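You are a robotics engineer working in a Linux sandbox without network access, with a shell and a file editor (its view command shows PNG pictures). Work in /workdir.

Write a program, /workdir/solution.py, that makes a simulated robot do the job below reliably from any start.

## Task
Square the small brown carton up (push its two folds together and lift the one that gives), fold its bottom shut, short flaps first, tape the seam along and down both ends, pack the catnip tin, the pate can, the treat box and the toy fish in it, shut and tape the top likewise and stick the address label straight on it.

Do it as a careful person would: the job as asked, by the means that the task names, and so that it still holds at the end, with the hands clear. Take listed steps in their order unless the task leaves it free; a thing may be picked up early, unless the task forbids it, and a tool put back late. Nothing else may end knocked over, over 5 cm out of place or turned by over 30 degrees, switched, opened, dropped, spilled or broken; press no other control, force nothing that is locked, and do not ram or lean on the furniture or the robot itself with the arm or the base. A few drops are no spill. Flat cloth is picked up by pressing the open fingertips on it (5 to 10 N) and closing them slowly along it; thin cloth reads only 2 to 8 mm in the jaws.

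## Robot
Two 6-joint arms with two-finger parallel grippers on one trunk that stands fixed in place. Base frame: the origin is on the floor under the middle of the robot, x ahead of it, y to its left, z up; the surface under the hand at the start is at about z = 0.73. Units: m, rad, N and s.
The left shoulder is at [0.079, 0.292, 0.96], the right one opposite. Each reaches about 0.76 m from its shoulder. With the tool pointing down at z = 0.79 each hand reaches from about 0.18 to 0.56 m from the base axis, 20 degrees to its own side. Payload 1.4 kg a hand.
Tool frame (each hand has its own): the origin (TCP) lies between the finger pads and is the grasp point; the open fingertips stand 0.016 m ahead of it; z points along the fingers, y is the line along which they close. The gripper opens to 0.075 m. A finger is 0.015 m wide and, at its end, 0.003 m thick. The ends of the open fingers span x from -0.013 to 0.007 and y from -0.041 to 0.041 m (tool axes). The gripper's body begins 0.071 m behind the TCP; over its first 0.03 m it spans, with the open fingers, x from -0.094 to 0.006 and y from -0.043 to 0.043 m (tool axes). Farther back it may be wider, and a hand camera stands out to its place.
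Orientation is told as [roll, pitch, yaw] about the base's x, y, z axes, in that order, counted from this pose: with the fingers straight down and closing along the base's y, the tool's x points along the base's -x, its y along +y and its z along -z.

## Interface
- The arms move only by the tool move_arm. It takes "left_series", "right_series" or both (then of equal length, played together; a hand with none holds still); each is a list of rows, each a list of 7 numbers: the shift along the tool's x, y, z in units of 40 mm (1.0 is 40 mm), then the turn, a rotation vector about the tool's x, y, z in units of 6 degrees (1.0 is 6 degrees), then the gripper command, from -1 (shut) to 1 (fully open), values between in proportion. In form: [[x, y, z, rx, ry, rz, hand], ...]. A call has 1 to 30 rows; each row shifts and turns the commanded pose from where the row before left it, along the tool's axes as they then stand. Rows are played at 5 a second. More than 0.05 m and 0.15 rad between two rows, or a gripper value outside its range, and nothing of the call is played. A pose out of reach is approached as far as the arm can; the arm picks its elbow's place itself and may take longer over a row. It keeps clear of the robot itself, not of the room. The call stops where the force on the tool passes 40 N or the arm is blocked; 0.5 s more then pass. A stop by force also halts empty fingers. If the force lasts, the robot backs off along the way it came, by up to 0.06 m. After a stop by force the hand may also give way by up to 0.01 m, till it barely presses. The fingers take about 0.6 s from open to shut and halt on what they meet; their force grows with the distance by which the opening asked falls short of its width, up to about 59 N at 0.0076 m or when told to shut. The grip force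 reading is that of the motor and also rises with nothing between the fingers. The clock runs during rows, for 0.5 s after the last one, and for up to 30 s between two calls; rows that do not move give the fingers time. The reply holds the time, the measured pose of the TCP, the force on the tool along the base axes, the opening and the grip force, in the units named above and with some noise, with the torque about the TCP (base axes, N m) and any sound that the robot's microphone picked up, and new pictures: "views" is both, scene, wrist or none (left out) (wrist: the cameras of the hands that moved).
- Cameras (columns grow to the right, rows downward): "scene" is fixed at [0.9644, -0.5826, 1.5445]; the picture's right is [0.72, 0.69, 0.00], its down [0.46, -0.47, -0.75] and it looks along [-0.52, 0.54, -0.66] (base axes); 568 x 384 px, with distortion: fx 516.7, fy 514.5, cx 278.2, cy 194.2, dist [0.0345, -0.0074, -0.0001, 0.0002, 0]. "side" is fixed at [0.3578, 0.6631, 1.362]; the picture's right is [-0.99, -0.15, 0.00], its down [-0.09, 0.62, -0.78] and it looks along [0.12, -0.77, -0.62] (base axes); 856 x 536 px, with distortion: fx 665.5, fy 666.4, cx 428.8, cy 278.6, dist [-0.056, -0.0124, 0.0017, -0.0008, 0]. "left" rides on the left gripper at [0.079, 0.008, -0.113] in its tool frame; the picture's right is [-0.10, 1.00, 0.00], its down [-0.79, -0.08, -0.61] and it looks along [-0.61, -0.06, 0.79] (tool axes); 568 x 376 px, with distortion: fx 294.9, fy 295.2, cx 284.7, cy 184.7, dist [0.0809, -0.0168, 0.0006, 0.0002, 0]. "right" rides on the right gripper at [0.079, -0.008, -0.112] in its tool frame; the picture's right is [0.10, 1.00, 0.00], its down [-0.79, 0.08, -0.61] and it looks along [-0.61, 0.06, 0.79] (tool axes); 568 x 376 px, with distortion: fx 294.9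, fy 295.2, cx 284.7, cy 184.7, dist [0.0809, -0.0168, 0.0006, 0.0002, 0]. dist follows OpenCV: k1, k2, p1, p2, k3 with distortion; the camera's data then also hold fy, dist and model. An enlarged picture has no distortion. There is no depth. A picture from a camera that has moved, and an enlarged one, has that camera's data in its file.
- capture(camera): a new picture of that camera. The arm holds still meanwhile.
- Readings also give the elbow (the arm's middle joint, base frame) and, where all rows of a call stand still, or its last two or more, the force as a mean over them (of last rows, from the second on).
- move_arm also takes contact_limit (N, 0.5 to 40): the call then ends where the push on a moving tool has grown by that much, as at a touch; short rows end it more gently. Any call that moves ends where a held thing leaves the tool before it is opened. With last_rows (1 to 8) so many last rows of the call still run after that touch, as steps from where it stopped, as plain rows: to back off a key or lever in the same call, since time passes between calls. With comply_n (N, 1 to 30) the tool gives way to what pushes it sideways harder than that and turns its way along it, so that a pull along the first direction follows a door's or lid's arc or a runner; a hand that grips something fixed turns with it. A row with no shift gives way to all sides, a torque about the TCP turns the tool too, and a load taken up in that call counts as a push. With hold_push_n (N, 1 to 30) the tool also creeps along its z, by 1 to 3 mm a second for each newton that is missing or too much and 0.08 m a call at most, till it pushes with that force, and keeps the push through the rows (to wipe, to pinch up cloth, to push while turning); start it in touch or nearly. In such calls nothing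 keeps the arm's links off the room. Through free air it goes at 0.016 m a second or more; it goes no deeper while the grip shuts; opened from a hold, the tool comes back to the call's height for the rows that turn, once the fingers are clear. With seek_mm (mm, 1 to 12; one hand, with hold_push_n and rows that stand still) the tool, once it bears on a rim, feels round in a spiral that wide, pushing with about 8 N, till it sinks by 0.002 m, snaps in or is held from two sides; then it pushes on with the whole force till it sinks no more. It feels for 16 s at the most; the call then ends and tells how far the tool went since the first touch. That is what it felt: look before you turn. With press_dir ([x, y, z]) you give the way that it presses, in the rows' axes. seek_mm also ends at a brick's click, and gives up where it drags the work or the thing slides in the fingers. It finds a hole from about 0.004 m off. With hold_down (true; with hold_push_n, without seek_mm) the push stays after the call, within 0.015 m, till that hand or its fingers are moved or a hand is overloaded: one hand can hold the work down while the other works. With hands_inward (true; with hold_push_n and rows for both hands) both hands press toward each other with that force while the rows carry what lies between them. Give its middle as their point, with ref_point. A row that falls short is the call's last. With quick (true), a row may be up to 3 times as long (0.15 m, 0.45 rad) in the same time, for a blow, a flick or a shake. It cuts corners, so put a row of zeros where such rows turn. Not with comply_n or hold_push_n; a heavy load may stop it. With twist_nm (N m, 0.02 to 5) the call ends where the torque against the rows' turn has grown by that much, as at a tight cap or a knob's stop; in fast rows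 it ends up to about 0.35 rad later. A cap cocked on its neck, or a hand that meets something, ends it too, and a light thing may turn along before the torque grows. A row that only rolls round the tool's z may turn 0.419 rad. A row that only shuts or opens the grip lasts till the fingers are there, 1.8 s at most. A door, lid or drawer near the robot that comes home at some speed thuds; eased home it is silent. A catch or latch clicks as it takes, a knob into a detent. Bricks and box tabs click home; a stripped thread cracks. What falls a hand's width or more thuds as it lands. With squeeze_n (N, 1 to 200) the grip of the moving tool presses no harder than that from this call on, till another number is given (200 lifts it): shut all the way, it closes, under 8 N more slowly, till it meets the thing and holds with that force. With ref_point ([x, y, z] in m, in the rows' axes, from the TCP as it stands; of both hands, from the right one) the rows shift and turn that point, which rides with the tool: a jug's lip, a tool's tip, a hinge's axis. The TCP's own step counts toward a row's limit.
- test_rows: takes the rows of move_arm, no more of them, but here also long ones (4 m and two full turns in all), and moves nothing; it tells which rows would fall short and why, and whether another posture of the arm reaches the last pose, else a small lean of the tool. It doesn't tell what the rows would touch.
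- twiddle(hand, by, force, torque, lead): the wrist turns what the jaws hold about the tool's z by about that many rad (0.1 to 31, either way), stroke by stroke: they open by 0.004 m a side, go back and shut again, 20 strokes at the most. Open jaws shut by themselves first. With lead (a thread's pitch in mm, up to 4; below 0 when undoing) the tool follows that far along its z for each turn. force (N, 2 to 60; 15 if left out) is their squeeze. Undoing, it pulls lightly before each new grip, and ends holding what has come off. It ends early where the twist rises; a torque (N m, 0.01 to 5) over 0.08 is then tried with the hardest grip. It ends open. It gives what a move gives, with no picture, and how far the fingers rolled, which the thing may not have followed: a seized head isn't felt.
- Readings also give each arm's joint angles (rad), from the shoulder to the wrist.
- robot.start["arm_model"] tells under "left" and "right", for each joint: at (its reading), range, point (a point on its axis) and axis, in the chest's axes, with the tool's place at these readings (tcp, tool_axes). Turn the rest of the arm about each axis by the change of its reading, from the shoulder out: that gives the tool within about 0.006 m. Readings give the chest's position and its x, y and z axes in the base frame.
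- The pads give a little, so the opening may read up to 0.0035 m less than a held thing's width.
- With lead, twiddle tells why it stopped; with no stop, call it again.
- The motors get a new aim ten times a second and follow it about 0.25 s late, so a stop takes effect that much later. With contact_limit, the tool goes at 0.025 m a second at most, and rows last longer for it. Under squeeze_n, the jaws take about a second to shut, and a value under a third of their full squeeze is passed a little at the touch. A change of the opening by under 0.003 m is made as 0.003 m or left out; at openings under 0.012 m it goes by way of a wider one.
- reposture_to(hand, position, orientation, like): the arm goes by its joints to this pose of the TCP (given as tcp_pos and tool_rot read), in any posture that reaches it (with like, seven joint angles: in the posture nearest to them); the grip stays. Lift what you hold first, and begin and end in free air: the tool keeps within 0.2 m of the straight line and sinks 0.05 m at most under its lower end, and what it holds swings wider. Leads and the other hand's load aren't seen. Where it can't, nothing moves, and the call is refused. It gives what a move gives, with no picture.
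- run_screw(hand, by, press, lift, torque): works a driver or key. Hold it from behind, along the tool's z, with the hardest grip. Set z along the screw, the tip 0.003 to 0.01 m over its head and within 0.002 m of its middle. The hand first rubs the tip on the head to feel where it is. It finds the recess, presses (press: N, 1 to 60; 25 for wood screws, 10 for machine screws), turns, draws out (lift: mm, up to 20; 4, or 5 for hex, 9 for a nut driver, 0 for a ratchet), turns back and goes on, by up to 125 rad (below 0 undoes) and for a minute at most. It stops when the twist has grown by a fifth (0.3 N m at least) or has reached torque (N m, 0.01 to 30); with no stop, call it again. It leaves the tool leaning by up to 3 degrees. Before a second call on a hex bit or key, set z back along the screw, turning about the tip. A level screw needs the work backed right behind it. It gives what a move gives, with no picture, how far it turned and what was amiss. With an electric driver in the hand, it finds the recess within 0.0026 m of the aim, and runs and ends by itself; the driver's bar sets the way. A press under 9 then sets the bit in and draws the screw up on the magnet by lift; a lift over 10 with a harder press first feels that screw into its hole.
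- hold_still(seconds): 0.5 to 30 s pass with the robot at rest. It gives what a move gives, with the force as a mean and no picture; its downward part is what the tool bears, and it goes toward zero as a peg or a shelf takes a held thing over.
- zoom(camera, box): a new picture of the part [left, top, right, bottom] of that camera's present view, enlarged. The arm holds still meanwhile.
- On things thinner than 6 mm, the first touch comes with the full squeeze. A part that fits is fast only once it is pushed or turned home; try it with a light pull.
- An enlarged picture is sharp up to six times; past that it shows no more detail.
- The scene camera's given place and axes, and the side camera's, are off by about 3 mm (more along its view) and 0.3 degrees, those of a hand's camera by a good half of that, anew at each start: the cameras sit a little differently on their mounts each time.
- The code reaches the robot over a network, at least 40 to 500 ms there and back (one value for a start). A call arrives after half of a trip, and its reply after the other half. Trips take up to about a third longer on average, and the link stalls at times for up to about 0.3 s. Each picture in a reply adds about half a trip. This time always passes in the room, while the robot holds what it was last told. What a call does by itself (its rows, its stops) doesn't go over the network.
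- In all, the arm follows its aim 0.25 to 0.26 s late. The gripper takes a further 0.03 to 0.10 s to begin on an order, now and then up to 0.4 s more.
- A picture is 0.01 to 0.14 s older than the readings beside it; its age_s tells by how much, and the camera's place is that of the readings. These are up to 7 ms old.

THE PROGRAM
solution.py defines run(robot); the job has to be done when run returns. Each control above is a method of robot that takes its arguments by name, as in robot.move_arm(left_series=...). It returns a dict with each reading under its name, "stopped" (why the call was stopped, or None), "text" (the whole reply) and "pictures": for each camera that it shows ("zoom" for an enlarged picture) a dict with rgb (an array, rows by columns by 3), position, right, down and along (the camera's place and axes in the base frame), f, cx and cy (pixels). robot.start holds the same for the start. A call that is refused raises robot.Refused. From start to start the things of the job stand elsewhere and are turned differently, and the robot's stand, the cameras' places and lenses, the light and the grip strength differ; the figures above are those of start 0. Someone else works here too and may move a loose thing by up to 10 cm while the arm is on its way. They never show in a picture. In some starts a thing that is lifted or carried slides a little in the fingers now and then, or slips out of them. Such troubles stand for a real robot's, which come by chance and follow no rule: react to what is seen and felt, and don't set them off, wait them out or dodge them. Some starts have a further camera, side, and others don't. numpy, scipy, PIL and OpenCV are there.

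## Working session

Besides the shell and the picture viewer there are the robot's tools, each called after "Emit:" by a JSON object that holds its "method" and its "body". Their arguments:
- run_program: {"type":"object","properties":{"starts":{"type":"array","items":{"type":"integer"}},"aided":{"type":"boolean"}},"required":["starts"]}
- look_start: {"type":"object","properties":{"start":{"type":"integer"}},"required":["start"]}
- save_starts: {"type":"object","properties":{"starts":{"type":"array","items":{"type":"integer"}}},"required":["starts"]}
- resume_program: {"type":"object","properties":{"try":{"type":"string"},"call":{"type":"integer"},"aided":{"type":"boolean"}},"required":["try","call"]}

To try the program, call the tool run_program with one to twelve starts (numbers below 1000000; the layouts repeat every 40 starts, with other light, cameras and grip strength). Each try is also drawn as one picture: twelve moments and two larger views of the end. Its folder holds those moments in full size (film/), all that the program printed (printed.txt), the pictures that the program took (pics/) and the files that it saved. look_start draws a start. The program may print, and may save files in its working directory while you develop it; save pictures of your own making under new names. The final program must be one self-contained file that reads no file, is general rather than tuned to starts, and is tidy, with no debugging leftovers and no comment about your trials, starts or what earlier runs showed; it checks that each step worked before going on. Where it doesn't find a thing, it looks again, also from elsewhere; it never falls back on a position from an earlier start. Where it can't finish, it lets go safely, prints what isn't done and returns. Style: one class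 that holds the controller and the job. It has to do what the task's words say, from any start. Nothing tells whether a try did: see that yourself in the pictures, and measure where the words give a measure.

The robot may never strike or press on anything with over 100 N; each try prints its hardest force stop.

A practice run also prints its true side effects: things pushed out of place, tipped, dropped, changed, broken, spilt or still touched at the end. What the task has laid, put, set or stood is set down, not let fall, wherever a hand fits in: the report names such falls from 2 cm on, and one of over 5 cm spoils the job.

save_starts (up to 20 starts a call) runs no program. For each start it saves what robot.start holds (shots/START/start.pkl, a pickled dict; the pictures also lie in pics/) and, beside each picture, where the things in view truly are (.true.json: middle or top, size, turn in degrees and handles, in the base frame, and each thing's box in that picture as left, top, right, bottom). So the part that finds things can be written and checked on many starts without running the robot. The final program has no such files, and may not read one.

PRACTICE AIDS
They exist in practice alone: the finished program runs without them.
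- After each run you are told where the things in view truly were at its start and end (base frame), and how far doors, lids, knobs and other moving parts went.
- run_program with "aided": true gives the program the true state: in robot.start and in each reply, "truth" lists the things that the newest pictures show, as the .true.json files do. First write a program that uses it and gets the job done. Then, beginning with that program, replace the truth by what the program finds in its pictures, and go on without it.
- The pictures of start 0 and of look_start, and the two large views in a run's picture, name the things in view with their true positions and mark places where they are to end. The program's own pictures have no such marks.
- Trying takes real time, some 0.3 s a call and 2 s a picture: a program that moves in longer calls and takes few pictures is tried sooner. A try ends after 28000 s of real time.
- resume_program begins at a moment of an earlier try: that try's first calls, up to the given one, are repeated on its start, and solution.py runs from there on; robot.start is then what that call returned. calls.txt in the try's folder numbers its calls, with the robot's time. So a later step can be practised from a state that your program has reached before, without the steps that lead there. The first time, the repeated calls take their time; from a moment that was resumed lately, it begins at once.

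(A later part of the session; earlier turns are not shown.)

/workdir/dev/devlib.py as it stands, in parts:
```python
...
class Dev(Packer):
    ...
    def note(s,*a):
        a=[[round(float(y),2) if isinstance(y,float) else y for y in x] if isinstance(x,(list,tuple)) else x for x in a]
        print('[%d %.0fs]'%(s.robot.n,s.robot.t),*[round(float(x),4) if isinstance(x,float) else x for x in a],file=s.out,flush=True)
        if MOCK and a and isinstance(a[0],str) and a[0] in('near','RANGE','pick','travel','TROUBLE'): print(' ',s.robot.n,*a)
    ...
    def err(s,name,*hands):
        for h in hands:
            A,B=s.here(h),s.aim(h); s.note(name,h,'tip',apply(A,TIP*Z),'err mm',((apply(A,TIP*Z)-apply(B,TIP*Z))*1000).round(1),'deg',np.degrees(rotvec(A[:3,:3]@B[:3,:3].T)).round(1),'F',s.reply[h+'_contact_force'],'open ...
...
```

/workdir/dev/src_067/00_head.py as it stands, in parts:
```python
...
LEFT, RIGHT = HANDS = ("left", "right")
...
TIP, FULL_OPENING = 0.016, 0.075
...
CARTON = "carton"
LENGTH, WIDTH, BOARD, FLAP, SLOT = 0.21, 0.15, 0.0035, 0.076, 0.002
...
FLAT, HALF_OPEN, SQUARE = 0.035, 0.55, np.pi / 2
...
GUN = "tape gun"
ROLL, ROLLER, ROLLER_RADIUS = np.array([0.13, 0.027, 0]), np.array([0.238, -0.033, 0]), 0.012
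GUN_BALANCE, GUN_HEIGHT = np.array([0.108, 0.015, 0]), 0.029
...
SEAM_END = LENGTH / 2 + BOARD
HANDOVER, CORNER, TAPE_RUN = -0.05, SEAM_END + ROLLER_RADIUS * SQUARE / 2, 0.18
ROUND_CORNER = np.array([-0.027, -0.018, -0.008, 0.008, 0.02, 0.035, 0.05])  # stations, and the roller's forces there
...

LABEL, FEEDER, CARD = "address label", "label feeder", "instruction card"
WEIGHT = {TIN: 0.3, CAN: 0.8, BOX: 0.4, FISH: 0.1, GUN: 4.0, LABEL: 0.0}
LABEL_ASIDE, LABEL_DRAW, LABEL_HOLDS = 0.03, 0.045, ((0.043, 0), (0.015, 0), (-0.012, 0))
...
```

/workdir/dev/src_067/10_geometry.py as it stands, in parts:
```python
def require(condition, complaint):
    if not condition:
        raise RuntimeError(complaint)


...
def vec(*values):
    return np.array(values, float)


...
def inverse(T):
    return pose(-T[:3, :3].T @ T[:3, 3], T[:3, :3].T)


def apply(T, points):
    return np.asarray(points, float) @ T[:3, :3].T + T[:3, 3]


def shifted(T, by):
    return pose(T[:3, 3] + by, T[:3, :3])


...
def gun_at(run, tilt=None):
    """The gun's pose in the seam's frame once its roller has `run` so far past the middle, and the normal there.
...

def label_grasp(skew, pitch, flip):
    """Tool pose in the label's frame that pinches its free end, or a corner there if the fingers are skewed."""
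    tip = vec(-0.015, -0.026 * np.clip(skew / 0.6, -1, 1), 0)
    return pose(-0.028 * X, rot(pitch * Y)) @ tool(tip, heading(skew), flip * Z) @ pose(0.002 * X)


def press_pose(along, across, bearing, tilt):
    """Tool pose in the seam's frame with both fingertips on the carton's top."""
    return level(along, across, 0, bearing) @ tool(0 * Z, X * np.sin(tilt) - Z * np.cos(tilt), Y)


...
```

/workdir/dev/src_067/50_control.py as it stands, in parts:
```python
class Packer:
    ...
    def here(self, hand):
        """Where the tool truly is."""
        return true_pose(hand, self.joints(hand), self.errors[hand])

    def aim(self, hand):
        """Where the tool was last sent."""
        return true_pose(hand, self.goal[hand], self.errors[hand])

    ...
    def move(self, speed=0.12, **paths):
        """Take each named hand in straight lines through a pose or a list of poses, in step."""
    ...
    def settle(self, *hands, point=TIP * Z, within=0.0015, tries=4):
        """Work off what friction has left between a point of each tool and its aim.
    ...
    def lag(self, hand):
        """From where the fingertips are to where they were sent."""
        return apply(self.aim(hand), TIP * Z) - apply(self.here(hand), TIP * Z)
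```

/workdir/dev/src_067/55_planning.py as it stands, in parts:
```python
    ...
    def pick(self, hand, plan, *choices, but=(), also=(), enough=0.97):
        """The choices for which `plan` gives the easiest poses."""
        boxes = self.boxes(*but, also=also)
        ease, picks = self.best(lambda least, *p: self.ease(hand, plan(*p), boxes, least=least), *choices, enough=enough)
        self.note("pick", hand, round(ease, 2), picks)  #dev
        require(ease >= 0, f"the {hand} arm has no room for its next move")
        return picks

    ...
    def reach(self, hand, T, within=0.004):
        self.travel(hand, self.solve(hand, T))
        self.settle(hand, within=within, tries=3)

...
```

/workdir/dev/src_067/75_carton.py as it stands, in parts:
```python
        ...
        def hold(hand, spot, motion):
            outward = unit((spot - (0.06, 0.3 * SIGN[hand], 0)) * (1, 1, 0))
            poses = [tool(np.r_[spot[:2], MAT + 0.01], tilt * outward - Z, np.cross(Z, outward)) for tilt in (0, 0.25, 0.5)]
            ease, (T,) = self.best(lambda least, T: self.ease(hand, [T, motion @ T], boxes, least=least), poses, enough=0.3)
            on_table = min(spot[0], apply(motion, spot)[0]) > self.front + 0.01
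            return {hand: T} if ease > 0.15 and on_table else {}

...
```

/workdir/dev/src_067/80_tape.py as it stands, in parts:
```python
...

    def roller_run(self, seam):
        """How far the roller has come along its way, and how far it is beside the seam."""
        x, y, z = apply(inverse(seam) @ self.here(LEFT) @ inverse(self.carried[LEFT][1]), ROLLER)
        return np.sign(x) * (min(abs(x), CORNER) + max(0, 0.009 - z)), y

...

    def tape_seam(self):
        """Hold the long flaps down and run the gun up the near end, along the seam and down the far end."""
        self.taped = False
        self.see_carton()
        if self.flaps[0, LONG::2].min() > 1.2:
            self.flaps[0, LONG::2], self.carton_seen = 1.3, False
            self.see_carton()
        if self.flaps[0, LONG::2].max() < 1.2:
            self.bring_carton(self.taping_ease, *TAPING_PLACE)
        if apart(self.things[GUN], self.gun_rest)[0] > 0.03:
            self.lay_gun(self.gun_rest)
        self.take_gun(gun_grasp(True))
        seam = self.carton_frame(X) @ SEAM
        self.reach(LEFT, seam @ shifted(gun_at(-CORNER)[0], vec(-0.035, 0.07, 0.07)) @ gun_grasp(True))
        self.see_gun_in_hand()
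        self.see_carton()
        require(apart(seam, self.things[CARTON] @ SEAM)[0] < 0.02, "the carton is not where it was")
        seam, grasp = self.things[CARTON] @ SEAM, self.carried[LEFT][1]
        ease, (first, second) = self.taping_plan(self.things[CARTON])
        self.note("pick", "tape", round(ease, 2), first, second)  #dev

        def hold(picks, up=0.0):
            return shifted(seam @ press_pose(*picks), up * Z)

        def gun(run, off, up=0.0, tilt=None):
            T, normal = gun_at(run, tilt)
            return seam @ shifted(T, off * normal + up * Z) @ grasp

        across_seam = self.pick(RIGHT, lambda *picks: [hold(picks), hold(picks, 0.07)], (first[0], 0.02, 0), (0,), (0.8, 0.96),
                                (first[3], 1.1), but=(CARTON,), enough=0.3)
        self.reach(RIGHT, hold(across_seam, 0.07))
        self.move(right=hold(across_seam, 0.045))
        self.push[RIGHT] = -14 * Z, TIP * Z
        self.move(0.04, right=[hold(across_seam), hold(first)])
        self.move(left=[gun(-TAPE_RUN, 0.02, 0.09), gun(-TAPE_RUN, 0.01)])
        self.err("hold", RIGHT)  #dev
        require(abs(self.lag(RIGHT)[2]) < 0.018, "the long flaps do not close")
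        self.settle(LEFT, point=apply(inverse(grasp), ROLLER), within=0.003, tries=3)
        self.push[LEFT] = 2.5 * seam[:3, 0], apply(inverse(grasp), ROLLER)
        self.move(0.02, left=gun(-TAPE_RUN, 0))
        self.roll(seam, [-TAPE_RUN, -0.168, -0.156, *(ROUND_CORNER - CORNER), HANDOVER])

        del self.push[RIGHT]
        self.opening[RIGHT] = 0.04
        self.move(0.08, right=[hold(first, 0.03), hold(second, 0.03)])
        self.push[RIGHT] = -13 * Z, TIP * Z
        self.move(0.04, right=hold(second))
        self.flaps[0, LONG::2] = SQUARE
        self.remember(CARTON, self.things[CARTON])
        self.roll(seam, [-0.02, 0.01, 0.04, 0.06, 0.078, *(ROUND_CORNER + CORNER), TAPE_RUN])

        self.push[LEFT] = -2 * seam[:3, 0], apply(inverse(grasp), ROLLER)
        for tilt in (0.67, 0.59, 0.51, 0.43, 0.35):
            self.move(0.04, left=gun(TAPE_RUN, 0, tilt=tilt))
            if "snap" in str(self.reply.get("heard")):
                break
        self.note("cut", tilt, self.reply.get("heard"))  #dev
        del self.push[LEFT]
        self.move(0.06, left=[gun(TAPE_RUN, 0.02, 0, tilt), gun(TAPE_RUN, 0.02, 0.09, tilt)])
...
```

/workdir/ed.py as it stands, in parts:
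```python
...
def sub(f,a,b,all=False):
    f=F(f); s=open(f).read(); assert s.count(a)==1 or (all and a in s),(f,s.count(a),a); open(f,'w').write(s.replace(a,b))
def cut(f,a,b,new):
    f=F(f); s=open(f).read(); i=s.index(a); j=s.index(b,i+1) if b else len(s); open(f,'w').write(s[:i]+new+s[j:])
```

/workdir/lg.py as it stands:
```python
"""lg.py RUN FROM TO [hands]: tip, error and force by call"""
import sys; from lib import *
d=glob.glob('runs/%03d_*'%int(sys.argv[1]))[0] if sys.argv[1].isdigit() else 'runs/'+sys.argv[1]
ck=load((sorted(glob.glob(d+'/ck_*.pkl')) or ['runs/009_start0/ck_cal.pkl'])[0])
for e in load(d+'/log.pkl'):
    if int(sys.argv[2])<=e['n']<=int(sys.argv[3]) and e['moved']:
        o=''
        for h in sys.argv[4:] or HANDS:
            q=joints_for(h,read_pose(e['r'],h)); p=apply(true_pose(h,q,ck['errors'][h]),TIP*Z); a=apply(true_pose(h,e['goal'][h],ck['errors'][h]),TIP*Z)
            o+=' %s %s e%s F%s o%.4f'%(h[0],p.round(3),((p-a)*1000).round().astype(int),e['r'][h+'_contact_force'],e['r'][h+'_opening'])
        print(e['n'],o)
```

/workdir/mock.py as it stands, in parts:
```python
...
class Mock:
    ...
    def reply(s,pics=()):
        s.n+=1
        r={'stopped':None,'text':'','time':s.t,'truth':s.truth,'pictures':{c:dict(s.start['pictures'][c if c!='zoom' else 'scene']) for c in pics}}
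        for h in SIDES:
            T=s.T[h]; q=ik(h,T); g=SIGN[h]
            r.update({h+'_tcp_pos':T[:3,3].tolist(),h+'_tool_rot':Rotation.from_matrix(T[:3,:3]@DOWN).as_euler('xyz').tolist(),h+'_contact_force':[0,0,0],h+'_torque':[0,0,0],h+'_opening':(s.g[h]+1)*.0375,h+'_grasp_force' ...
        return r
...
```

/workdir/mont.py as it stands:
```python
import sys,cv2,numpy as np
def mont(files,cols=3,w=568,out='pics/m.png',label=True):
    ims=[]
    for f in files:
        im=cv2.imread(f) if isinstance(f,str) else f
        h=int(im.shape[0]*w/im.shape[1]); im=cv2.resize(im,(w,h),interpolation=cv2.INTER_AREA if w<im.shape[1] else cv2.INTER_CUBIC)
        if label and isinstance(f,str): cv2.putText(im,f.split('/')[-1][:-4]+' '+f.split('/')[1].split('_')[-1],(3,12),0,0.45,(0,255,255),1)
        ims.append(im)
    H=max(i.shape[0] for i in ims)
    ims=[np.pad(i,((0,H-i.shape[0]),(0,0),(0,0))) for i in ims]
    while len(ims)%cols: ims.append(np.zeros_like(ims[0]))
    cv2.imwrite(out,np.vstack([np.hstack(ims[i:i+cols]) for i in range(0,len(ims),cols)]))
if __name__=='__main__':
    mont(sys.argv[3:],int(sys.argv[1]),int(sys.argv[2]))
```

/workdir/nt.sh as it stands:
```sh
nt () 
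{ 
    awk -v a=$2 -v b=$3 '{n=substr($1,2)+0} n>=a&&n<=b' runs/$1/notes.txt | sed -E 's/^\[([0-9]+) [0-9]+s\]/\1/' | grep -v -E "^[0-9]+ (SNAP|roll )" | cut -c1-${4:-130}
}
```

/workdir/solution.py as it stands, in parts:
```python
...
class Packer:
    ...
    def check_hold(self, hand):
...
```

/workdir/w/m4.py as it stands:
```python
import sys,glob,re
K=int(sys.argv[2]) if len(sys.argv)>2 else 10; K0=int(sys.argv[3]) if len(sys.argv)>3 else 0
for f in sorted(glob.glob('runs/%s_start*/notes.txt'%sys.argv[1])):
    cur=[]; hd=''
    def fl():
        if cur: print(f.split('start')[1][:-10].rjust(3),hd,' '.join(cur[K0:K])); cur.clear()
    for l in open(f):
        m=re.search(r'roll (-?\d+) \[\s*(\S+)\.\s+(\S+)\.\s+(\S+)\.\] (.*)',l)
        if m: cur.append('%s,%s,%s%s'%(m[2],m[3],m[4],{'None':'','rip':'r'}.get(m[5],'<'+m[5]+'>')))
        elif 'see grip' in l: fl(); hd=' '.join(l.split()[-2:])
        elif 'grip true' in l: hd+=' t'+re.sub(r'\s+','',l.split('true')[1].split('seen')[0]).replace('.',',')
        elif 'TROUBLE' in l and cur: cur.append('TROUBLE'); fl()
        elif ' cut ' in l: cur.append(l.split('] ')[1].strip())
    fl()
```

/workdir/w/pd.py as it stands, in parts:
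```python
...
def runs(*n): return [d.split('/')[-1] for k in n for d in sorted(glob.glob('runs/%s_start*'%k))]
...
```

```bash
cd /workdir && cat ed.py && cat > /tmp/e.py <<'EOF'
from ed import *
sub('00','np.array([0.238, -0.033, 0])','np.array([0.234, -0.033, 0])')
cut('00','HANDOVER, CORNER, TAPE_RUN','\nLABEL, FEEDER','''HANDOVER, CORNER, TAPE_RUN = -0.05, SEAM_END + ROLLER_RADIUS * SQUARE / 2, 0.177
ROUND_CORNER = np.array([-0.03, -0.02, -0.008, 0.008, 0.02, 0.028, 0.04])  # stations, and the roller's forces there
ROLLER_PRESS, ROLLER_DRIVE = (5.5, 4.5, 1, 0.3, 2.5, 5.5, 5.5), (0, 0, 0.5, 1.5, 1.5, 1, 0.5)
''')
cut('80','    def roller_run','    def tape_seam','''    def shut_long_flaps(self, seam, hold):
        """Press both long flaps down, with a finger on each. Uneven fingers show that one lies on the other's edge."""
        def at(picks, up):
            return shifted(seam @ press_pose(*picks), up * Z)

        gap = FLAP / 2 * (np.sin(self.flaps[0, 0]) - np.sin(self.flaps[0, 2]))
        astride = self.pick(RIGHT, lambda *picks: [at(picks, 0.018), at(picks, 0.07)], (hold[0], 0.02, 0), (gap,),
                            (0.3, 0.5, 0.8), (hold[3], 0.95, 1.1), but=(CARTON,), enough=0.3)
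        self.reach(RIGHT, at(astride, 0.07))
        for attempt in range(3):
            if attempt:
                del self.push[RIGHT]
                self.move(0.06, right=[at(hold, 0.02), at(astride, 0.02)])
            self.move(right=at(astride, 0.045))
            for picks, up, force in ((astride, 0.03, 4), (astride, 0.018, 8), (hold, 0.018, 8), (hold, 0.008, 11), (hold, 0, 14)):
                self.push[RIGHT] = -force * Z, TIP * Z
                self.move(0.08, right=at(picks, up))
                self.err("shut", RIGHT)  #dev
            if abs(self.here(RIGHT)[2, 1]) * FULL_OPENING < 0.0015:
                break
        require(abs(self.lag(RIGHT)[2]) < 0.018, "the long flaps do not close")

    def roller_place(self, seam):
        return apply(inverse(seam) @ self.here(LEFT) @ inverse(self.carried[LEFT][1]), ROLLER)

    def roll(self, seam, *runs):
        """Roll the gun over these stations, lightly round a corner. Tape that unwinds is heard to rip."""
        grasp, sounds = self.carried[LEFT][1], ""
        roller = apply(inverse(grasp), ROLLER)
        for run in runs:
            (T, normal), place = gun_at(run), self.roller_place(seam)
            past = vec(min(run, run_at(place) + 0.02), run) - np.sign(run) * CORNER
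            press, drive = np.interp(past, ROUND_CORNER, ROLLER_PRESS).min(), np.interp(past[0], ROUND_CORNER, ROLLER_DRIVE)
            self.push[LEFT] = seam[:3, :3] @ (drive * np.cross(Y, normal) - press * normal), roller
            aside = apply(inverse(seam) @ self.aim(LEFT), roller)[1] - place[1] / 2
            proud = (place - apply(T, ROLLER)) @ normal * (press > 5)
            self.move(0.04, left=seam @ shifted(T, np.clip(aside * Y + proud * normal, -0.02, 0.02)) @ grasp)
            sounds += str(self.reply.get("heard"))
            self.note("roll", round(run * 1000), (1000 * self.roller_place(seam)).round(), self.reply.get("heard")); sounds += "rip" * MOCK  #dev
            require(abs(run) > 0.163 or "snap" not in str(self.reply.get("heard")), "the tape has torn")
            require(-0.045 < run_at(self.roller_place(seam)) - run < 0.09, "the roller has left its way")
        self.check_hold(LEFT)
        require("rip" in sounds, "the tape does not stick")
        require(run_at(self.roller_place(seam)) > runs[-1] - 0.018, "the roller is stuck")

''')
sub('80','vec(-0.035, 0.07, 0.07)','vec(-0.035, 0.09, 0.07)')
cut('80','        across_seam = self.pick','        self.settle(LEFT, point','''        self.shut_long_flaps(seam, first)
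        self.move(left=[gun(-TAPE_RUN, 0.02, 0.09), gun(-TAPE_RUN, 0.012)])
''')
sub('80','''        self.roll(seam, [-TAPE_RUN, -0.168, -0.156, *(ROUND_CORNER - CORNER), HANDOVER])
''','''        near, far = ROUND_CORNER - CORNER, ROUND_CORNER + CORNER
        self.roll(seam, -TAPE_RUN, -0.168, -0.158, *near[:2])
        self.roll(seam, *near[2:], -0.064, HANDOVER)
''')
sub('80','''        self.roll(seam, [-0.02, 0.01, 0.04, 0.06, 0.078, *(ROUND_CORNER + CORNER), TAPE_RUN])
''','''        self.roll(seam, -0.03, -0.005, 0.02, 0.04, 0.06, 0.075, far[0])
        self.roll(seam, *far[1:], 0.168, TAPE_RUN)
''')
sub('10','''def label_grasp(''','''def run_at(place):
    """How far a roller at this place in the seam's frame has come along its way."""
    return np.sign(place[0]) * (min(abs(place[0]), CORNER) + max(0, 0.009 - place[2]))


def label_grasp(''')
EOF
./r /tmp/e.py; python3 w/m4.py 067 40 10 | cut -c1-260 | head -30
```

```text
"""from ed import *: sub(file, old, new), cut(file, from_text, to_text, new)"""
import glob
def F(f): return f if '/' in f else glob.glob('/workdir/src/%s*.py'%f)[0]
def sub(f,a,b,all=False):
    f=F(f); s=open(f).read(); assert s.count(a)==1 or (all and a in s),(f,s.count(a),a); open(f,'w').write(s.replace(a,b))
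def cut(f,a,b,new):
    f=F(f); s=open(f).read(); i=s.index(a); j=s.index(b,i+1) if b else len(s); open(f,'w').write(s[:i]+new+s[j:])
111 0.51 2.5 -56,1,7r -28,1,7r 5,-0,7r 40,-0,7r 62,-2,7r 84,-2,7 95,-1,8r 105,-1,8 120,-1,7 125,-0,-4 123,2,-11 123,1,-25r 123,1,-39 123,0,-49r cut 0.67 snap
111 0.46 3.7 -47,1,11r -18,0,10r 8,0,10r 41,-2,11<rip, rip> 58,1,11r 77,0,11r 90,0,11r 102,-2,12 117,-2,9 121,1,-4 118,1,-12r 118,-0,-25r 118,-1,-36 118,-1,-48r cut 0.59 snap
 12 0.49 0.6 -54,0,8r -24,0,8r 7,0,7r 40,-2,7<rip, rip> 62,-1,8r 81,-2,8r 94,-2,8r 113,0,1 119,-3,8 123,2,-6 118,2,-10 118,2,-24r 119,2,-39 119,0,-50r cut 0.67 snap TROUBLE
 12 0.49 0.0 -52,-0,8r -22,-0,8r 9,-0,8r 40,-1,8<rip, rip> 62,-1,8r 82,-2,8r 98,-1,8r 113,0,0 120,-2,9 122,1,-7 118,2,-14r 118,0,-26r 119,0,-40 118,-1,-49r cut 0.67 snap
 14 0.52 0.0 -51,1,7r -21,-1,7r 9,0,7r 45,-2,8<rip, rip> 64,-2,8r 82,-1,8r 98,-0,8r 113,0,1 119,-2,8 122,1,-8 118,1,-12 118,0,-25r 118,-0,-39 118,-0,-51r cut 0.67 snap TROUBLE
 14 0.51 0.6 -53,0,6r -23,0,6r 7,-1,6r 42,-2,6r 63,-2,6r 85,-2,6r 100,-3,7r 114,1,-2 118,-2,9 121,2,-6 117,2,-11 118,1,-23r 118,1,-39 118,0,-50r cut 0.59 snap
 16 0.52 0.6 -50,-0,4r -19,0,4r 14,0,4r 44,-2,4r 70,-2,5r 89,-3,5r 112,2,-14 117,-1,-10 121,-2,8 124,0,-6 112,4,-17 114,3,-25 114,1,-39 114,-1,-49r cut 0.67 snap
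 16 0.53 1.9 
 16 0.51 1.2 -50,0,7 -20,1,7r 14,-1,7r 47,-4,7r 70,-2,7r 89,-2,7r 102,-1,7r 117,1,-9 121,-0,9 123,3,-9 118,4,-16 119,3,-25r 120,1,-44 120,-1,-56r cut 0.67 snap
 17 0.48 0.6 -79,4,-0 TROUBLE
 17 0.51 0.6 -52,2,6 TROUBLE
 17 0.53 0.0 -52,1,6 TROUBLE
 17 0.52 0.0 -50,-1,6r -22,2,6r 8,-1,6r 46,-2,6r 68,-2,6r 88,-2,6 101,-1,7 117,-0,-3 120,-1,11 124,2,-3 116,3,-4 119,2,-20 118,-1,-36<snap, rip> TROUBLE
 18 0.49 1.9 -54,-0,6r -25,2,6r 10,-0,6r 46,-3,6<rip, rip> 65,-2,7r 84,-2,7r 99,-0,7 116,-0,-8 122,-2,6 124,1,-9 112,5,-11 113,4,-26 113,-0,-37r 114,-1,-49r cut 0.51 snap
 18 0.48 3.1 
 18 0.46 1.2 -54,1,7r -24,-0,7r 8,1,7r 39,0,7<rip, rip> 63,-2,7r 83,-2,7r 98,-1,8r 113,2,-2 122,-3,9 123,1,-9 116,3,-14 117,2,-25r 117,2,-40 117,1,-51r cut 0.59 snap
 19 0.51 0.6 -53,1,6r -24,-0,6r 8,-0,6r 41,-0,6<rip, rip> 64,-0,7r 83,-1,7r 97,-2,7r 114,-0,-2 118,-2,9 122,2,-7 117,3,-11 116,3,-23r 117,2,-39r 117,-0,-48r cut 0.67 snap TROUBLE
 19 0.47 1.2 -52,2,6r -23,-0,6r 10,-0,6r 42,-1,6r 66,-2,6r 86,-2,6r 100,-2,6 115,1,-3 121,-3,9 122,2,-7 118,2,-14 119,2,-26<snap, rip> TROUBLE
 19 0.46 1.2 -50,-0,15r -19,0,15r 15,1,15r 46,0,15<rip, rip> 65,0,14r 82,0,14r 97,1,13r 108,-0,13 117,0,10 125,1,-1 124,-0,-14 125,-0,-26r 125,-0,-40r 125,1,-51<snap, rip> TROUBLE
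 19 0.52 0.6 -52,0,8r -22,-0,8r 11,0,8r 43,-1,8<rip, rip> 66,-3,8r 85,-2,8r 100,-1,9r 114,1,1 121,-1,9 123,1,-5 120,2,-13 120,1,-26r 120,1,-38 121,1,-51r cut 0.67 snap
  4 0.49 1.2 TROUBLE
  4 0.51 2.5 -81,3,-1 TROUBLE
  4 0.5 1.9 -48,0,13r -18,1,12r 10,1,12r 41,0,12<rip, rip> 62,-0,12r 80,1,12r 108,0,-11 114,-0,-6 118,-2,7 121,2,-7 109,5,-12 102,4,-23 103,1,-37 103,-1,-47 TROUBLE
  4 0.5 2.5 -51,1,13r -19,2,13r 13,0,12r 44,-1,12r 63,-1,12r 81,-1,12r 106,2,-13 112,1,-8 120,-1,7 119,2,-6 109,5,-12 106,3,-23 106,-1,-39 106,-1,-48 cut 0.43 snap TROUBLE
  5 0.47 0.6 -51,0,7r -21,-0,7r 12,0,7r 45,-1,7<rip, rip> 65,-2,7r 85,-2,7r 99,-1,7r 116,0,-2 121,0,8 124,1,-9 119,1,-12 120,0,-25r 120,0,-39 120,0,-51r cut 0.67 snap
  5 0.53 0.6 -49,1,8r -19,0,8r 12,-0,8r 46,-2,8r 68,-2,8r 86,-2,8r 102,-2,8r 116,1,-4 123,-1,8 124,2,-7 119,2,-16 120,2,-25r 121,1,-39 121,1,-50r cut 0.67 snap
  9 0.44 8.7 -47,-1,9r -18,-1,9r 14,0,9r 47,0,9r 66,-1,9r 86,-1,9r 99,-1,9r 119,0,-11 127,-2,5 129,-0,-10 120,3,-15 120,2,-26r 120,1,-39 121,1,-50r cut 0.67 snap TROUBLE
 95 0.47 0.6 -48,1,8r -19,-0,8r 11,-0,8r 44,-2,8<rip, rip> 66,-2,8r 87,-1,8r 99,-1,8r 115,-0,-1 121,-1,10 124,2,-4 118,3,-11 119,3,-24r 119,1,-38 119,-0,-49r cut 0.67 snap
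 95 0.52 0.6 -46,0,8r -16,0,8r 12,0,8r 43,-3,8<rip, rip> 64,-2,8r 86,-2,8r 97,-1,8r 102,0,8 117,-2,9 123,2,-4 119,3,-13 120,2,-24r 120,1,-41 120,1,-53r cut 0.67 snap
```

```bash
cd /workdir; . ./nt.sh; nt 067_start66 20 305 170; ls runs/067_start66/*.jpg | grep -v "/w_"
```

```text
42 calibration left 12 [   1.    9.    6.   -5.    3.   10.    3.   -0.    6.   -0.  -22.    1.   -4.   -6.    0. -120.] [-0.004 -0.006  0.   ] [0.3 0.8 0.4 0.4 1.  1.1 0
42 calibration right 10 [ -4.   4.   5.   7.  35. -21.   6.  -3.   4.  -3. -20.  -5.  -4.  -6.   0.  -6.] [-0.004 -0.006  0.   ] [0.6 0.9 0.4 0.7 0.6 0.5 1.2 1.2 0.8 1.7]
42 mat 0.182 0.568
42 see instruction card 0.69 [0.638 0.279] -3
42 see label feeder 0.8 [ 0.467 -0.079] -9
42 see tape gun 0.76 [0.287 0.478] 2
42 see catnip tin 0.72 [ 0.245 -0.123] 0
42 see pate can 0.67 [ 0.332 -0.137] 0
42 see treat box 0.68 [ 0.301 -0.033] -8
42 see toy fish 0.77 [ 0.435 -0.186] -172
42 see carton 0.77 [0.304 0.201 0.738] yaw -104 up 0 shear 2 [0. 0. 0. 0.]
43 DONE survey real 348 cpu 42
43 pick catnip tin right 1.0 [0, 0, 0, 2.09]
43 pick spot 1 [ 0.352 -0.46 ] 0
45 see catnip tin 0.78 [ 0.246 -0.121] 0
57 pick pate can right 0.89 [0, 0, 0, 3.84]
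57 pick spot 0.59 [ 0.262 -0.46 ] 0
59 see pate can 0.65 [ 0.333 -0.136] 0
74 pick treat box right 1.0 [0, 0, 0, 3.14]
74 pick spot 0.6 [ 0.352 -0.37 ] 0
77 see treat box 0.76 [ 0.301 -0.032] -8
89 pick toy fish right 0.9 [0, 0, -0.7, 0.0]
89 pick spot 0.73 [ 0.352 -0.55 ] 0
91 see toy fish 0.61 [ 0.434 -0.186] -170
106 DONE clear_mat real 530 cpu 44
109 see carton 0.76 [0.306 0.204 0.738] yaw -104 up 0 shear 2 [0. 0. 0. 0.]
109 pick place 0.21 False [0.28 0.16] -1.57 now -0.53
109 pick drag ['left', 'right'] [0.306 0.204 0.738] [-0.026 -0.044  0.   ] [13.973 13.973]
120 see carton 0.78 [0.275 0.16  0.738] yaw -86 up 0 shear 2 [0. 0. 0. 0.]
120 pick drag ['left', 'right'] [0.275 0.16  0.738] [0.005 0.    0.   ] [-3.899 -3.899]
131 see carton 0.77 [0.278 0.16  0.738] yaw -92 up 0 shear 2 [0. 0. 0. 0.]
170 see carton 0.51 [0.245 0.165 0.81 ] yaw -95 up 0 shear 87 [0. 0. 0. 0.]
170 see carton 0.77 [0.27  0.091 0.738] yaw -96 up 0 shear 2 [0. 0. 0. 0.]
170 pick place 0.21 False [0.28 0.16] -1.57 now -0.26
170 pick drag ['left', 'right'] [0.27  0.091 0.738] [0.01  0.069 0.   ] [6.527 6.527]
181 see carton 0.78 [0.28  0.165 0.738] yaw -88 up 0 shear 2 [0. 0. 0. 0.]
181 pick drag ['left', 'right'] [0.28  0.165 0.738] [ 0.    -0.005  0.   ] [-2.286 -2.286]
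192 see carton 0.78 [0.282 0.158 0.738] yaw -94 up 0 shear 2 [0. 0. 0. 0.]
192 pick drag ['left', 'right'] [0.282 0.158 0.738] [-0.002  0.002  0.   ] [3.613 3.613]
203 see carton 0.78 [0.278 0.165 0.738] yaw -86 up 0 shear 2 [0. 0. 0. 0.]
203 pick drag ['left', 'right'] [0.278 0.165 0.738] [ 0.002 -0.005  0.   ] [-3.751 -3.751]
214 see carton 0.77 [0.282 0.16  0.738] yaw -93 up 0 shear 2 [0. 0. 0. 0.]
214 pick drag ['left', 'right'] [0.282 0.16  0.738] [-0.002 -0.     0.   ] [3.268 3.268]
227 see carton 0.78 [0.278 0.162 0.738] yaw -87 up 0 shear 2 [0. 0. 0. 0.]
227 pick drag ['left', 'right'] [0.278 0.162 0.738] [ 0.002 -0.002  0.   ] [-2.78 -2.78]
239 see carton 0.77 [0.281 0.159 0.738] yaw -93 up 0 shear 2 [0. 0. 0. 0.]
255 TROUBLE a fold has slipped off the fingertips require < check < push_folds < g < achieve
262 see carton 0.48 [0.261 0.065 0.81 ] yaw -95 up 0 shear 96 [0. 0. 0. 0.]
262 see carton 0.6 [0.299 0.127 0.738] yaw -95 up 0 shear 2 [0. 0. 0. 0.]
264 see carton 0.56 [0.287 0.131 0.768] yaw -96 up 0 shear 26 [0. 0. 0. 0.]
264 pick place 0.53 False [0.32 0.16] -1.37 now -0.37
264 pick drag ['left', 'right'] [0.287 0.131 0.768] [0.033 0.029 0.   ] [17.527 17.527]
275 see carton 0.71 [0.299 0.146 0.747] yaw -91 up 0 shear 9 [0. 0. 0. 0.]
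275 pick drag ['left', 'right'] [0.299 0.146 0.747] [0.001 0.014 0.   ] [0. 0.]
287 see carton 0.69 [0.299 0.157 0.747] yaw -91 up 0 shear 9 [0. 0. 0. 0.]
287 pick drag ['left', 'right'] [0.299 0.157 0.747] [0.001 0.023 0.   ] [0. 0.]
299 see carton 0.68 [0.3   0.18  0.747] yaw -90 up 0 shear 9 [0. 0. 0. 0.]
299 TROUBLE the carton's way is blocked require < carry < achieve
300 TROUBLE the carton's way is blocked require < carry < achieve
301 TROUBLE the carton's way is blocked require < carry < achieve
302 FAIL line 2459, in troubled < line 2351, in achieve < line 1562, in bring_carton < line 1639, in push_folds < line 2609, in g < line 2348, in achieve < line 1697, in 
302 end left tip [0.358 0.219 1.271] err mm [-1.6 -1.5  3.1] deg [ 0.3 -0.4  0.1] F [0.7, 0.0, 0.7] open 0.0
302 end right tip [ 0.355 -0.225  1.272] err mm [-1.4  4.   0.5] deg [0.1 0.5 0.1] F [0.5, 0.2, -0.8] open 0.0
305 END
runs/067_start66/s0257_trouble_side.jpg
runs/067_start66/s0300_trouble_side.jpg
runs/067_start66/s0301_trouble_side.jpg
runs/067_start66/s0302_trouble_side.jpg
runs/067_start66/s0304_end_scene.jpg
runs/067_start66/s0305_end_side.jpg
```

```bash
cd /workdir && python3 lg.py 067_start66 131 170 | cut -c1-200; python3 mont.py 2 700 runs/067_start66/s0257_trouble_side.jpg runs/067_start66/s0304_end_scene.jpg; ls runs/067_start66/film | head -20
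```

```text
131  l [0.358 0.22  1.271] e[-2  0  3] F[0.4, -2.1, -1.2] o0.0000 r [ 0.357 -0.229  1.271] e[ 0 -1  0] F[0.6, 1.0, -1.0] o0.0000
132  l [0.281 0.353 0.774] e[-4  0  1] F[1.0, 0.4, 1.9] o0.0000 r [ 0.357 -0.229  1.271] e[ 0 -1  0] F[-0.4, 1.6, -2.3] o0.0000
133  l [0.281 0.353 0.774] e[-4  0  0] F[1.3, -1.2, 0.6] o0.0000 r [ 0.268 -0.038  0.773] e[-3 -4 -3] F[0.1, 0.4, 1.5] o0.0099
134  l [0.281 0.353 0.774] e[-4  0  0] F[1.2, 0.4, 1.8] o0.0000 r [ 0.272 -0.034  0.774] e[ 1  0 -2] F[0.2, 0.2, -2.0] o0.0099
135  l [0.281 0.353 0.744] e[-4  0  2] F[0.2, 0.1, 1.4] o0.0000 r [ 0.266 -0.037  0.74 ] e[-5 -3 -4] F[0.4, -0.7, 1.2] o0.0099
136  l [0.284 0.355 0.741] e[-1  2 -1] F[1.6, -0.3, 1.5] o0.0000 r [ 0.271 -0.033  0.741] e[ 1  1 -3] F[1.6, -0.5, -2.5] o0.0099
137  l [0.285 0.355 0.74 ] e[ 0  2 -2] F[0.8, -0.1, 1.6] o0.0000 r [ 0.269 -0.034  0.744] e[-1  0  0] F[2.2, 0.9, -1.9] o0.0099
138  l [0.282 0.355 0.741] e[-3  1  0] F[-0.3, -1.2, 1.1] o0.0000 r [ 0.269 -0.033  0.744] e[-2  1  0] F[3.0, 1.0, -2.2] o0.0099
139  l [0.28  0.352 0.742] e[-5 -1  0] F[0.6, 0.7, 1.4] o0.0000 r [ 0.269 -0.033  0.744] e[-2  1  0] F[1.7, 0.9, -1.9] o0.0099
140  l [0.284 0.352 0.732] e[-1  1 -3] F[0.4, 0.5, 1.4] o0.0000 r [ 0.263 -0.037  0.736] e[-7 -3  1] F[1.5, -2.3, 7.5] o0.0099
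141  l [0.282 0.33  0.736] e[-3 -5  1] F[1.3, 3.0, -0.9] o0.0000 r [ 0.263 -0.037  0.736] e[-7 -3  1] F[0.8, -2.7, 6.5] o0.0099
142  l [0.282 0.33  0.736] e[-3 -6  1] F[2.0, 4.4, -0.3] o0.0000 r [ 0.264 -0.036  0.736] e[-7 -2  1] F[0.3, -5.5, 5.4] o0.0098
143  l [0.282 0.329 0.735] e[-2 -6  0] F[1.5, 7.8, -0.4] o0.0000 r [ 0.264 -0.035  0.737] e[-6  0  2] F[-2.2, -8.7, 2.9] o0.0094
144  l [0.284 0.33  0.734] e[-1 -6 -1] F[0.3, 7.4, -1.0] o0.0000 r [ 0.264 -0.033  0.749] e[-7  1 -2] F[-0.7, -7.3, -3.1] o0.0094
145  l [0.283 0.328 0.735] e[-1 -7  0] F[1.4, 13.2, -0.2] o0.0000 r [ 0.264 -0.031  0.75 ] e[-6  3 -1] F[0.0, -12.1, -1.7] o0.0091
146  l [0.282 0.327 0.735] e[-2 -9  0] F[1.9, 17.6, -0.5] o0.0000 r [ 0.264 -0.03   0.751] e[-6  4  0] F[-1.3, -18.3, -1.0] o0.0086
147  l [0.281 0.326 0.735] e[-3 -7  1] F[2.5, 19.4, 1.2] o0.0000 r [ 0.265 -0.028  0.76 ] e[-5  4 -3] F[-2.6, -19.4, -0.8] o0.0086
148  l [0.283 0.327 0.735] e[-1 -3  1] F[2.4, 17.0, 0.1] o0.0000 r [ 0.27  -0.025  0.782] e[0 6 0] F[-1.6, -14.8, 0.6] o0.0090
149  l [0.286 0.324 0.734] e[2 1 0] F[1.3, 14.9, -0.3] o0.0000 r [ 0.27  -0.024  0.798] e[-1  3 -8] F[-0.4, -10.8, -3.5] o0.0091
150  l [0.296 0.32  0.738] e[13 11  0] F[1.4, 14.7, 1.5] o0.0000 r [ 0.268 -0.027  0.813] e[ -3 -11 -24] F[0.8, -8.2, -7.4] o0.0091
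151  l [0.277 0.265 0.753] e[ -5 -25   9] F[2.0, 1.2, -2.0] o0.0000 r [0.281 0.017 0.866] e[ 9 21  5] F[0.2, -0.5, -2.2] o0.0099
152  l [0.274 0.248 0.745] e[ -7 -21   7] F[2.4, 1.0, -0.1] o0.0000 r [0.277 0.028 0.881] e[ 5 18  5] F[-2.1, -1.9, -1.0] o0.0099
153  l [0.276 0.23  0.744] e[ -5 -16   6] F[2.5, 0.9, -1.1] o0.0000 r [0.276 0.039 0.881] e[ 4 13  0] F[-1.9, -3.1, 1.2] o0.0099
154  l [0.279 0.236 0.742] e[-2 -9  5] F[-1.5, -1.6, 1.1] o0.0000 r [0.275 0.072 0.872] e[ 1  8 -3] F[-1.7, -2.6, 0.4] o0.0099
155  l [0.278 0.236 0.743] e[-2 -9  5] F[-2.1, -1.2, 0.3] o0.0000 r [0.277 0.066 0.863] e[  2   2 -13] F[-2.2, -2.6, 0.0] o0.0099
156  l [0.287 0.286 0.765] e[5 1 1] F[-0.3, 0.2, -1.6] o0.0000 r [0.276 0.065 0.862] e[  2   1 -14] F[-2.5, -2.8, 0.3] o0.0099
157  l [0.317 0.402 0.855] e[-1  2  1] F[-1.1, -0.9, -1.9] o0.0000 r [0.276 0.065 0.862] e[  2   1 -14] F[-2.7, -2.4, -1.4] o0.0099
158  l [0.317 0.402 0.855] e[-1  3  1] F[-0.4, 0.4, -1.4] o0.0000 r [0.276 0.098 0.847] e[  0  -3 -13] F[-2.3, -3.6, -0.3] o0.0099
159  l [0.317 0.402 0.855] e[-1  3  1] F[0.3, -0.2, -1.5] o0.0000 r [0.276 0.123 0.826] e[ -1  -5 -14] F[-3.7, -3.0, 0.3] o0.0099
161  l [0.317 0.402 0.855] e[-1  3  1] F[0.7, 0.2, -1.5] o0.0000 r [0.277 0.093 0.854] e[  1  -3 -10] F[2.1, 3.2, -1.2] o0.0099
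162  l [0.317 0.402 0.855] e[-1  3  1] F[0.2, -0.1, -1.4] o0.0000 r [0.276 0.058 0.872] e[ 2 -2 -4] F[2.0, 3.1, -0.5] o0.0099
163  l [0.317 0.402 0.855] e[-1  3  1] F[-0.1, -1.0, -0.8] o0.0000 r [0.273 0.023 0.879] e[ 1 -1 -2] F[2.2, 1.6, -0.3] o0.0099
164  l [0.317 0.402 0.855] e[-1  3  1] F[0.2, -0.4, -0.7] o0.0000 r [0.272 0.004 0.871] e[ 0 -1 -1] F[2.5, 2.8, -0.1] o0.0099
165  l [0.317 0.402 0.855] e[-1  3  1] F[0.2, -0.3, -0.7] o0.0000 r [ 0.272 -0.025  0.9  ] e[ 1 -1 -2] F[1.5, 1.5, -0.5] o0.0099
166  l [0.317 0.402 0.855] e[-1  3  1] F[-0.2, -0.7, -1.9] o0.0000 r [ 0.281 -0.046  0.958] e[ 3  1 -1] F[0.4, 0.6, -1.2] o0.0301
167  l [0.357 0.219 1.269] e[-2 -1  1] F[0.7, 0.2, -2.2] o0.0000 r [ 0.278 -0.048  0.958] e[ 0 -1  0] F[0.6, 0.3, -0.7] o0.0301
168  l [0.358 0.219 1.269] e[-2 -1  1] F[-0.3, 0.0, -2.3] o0.0000 r [ 0.356 -0.23   1.272] e[-1 -1  1] F[0.2, 0.8, -1.9] o0.0301
169  l [0.358 0.219 1.269] e[-2 -1  1] F[0.1, 0.5, -2.8] o0.0000 r [ 0.356 -0.229  1.273] e[-1 -1  1] F[0.9, 0.6, -1.0] o0.0301
170  l [0.358 0.219 1.269] e[-2 -1  1] F[0.6, 0.3, -2.0] o0.0000 r [ 0.356 -0.23   1.274] e[-1 -1  2] F[-0.1, 0.3, -0.3] o0.0000
00_0s.png
01_26s.png
02_70s.png
03_98s.png
04_174s.png
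05_223s.png
06_311s.png
07_387s.png
08_557s.png
09_696s.png
10_927s.png
11_954s.png
```

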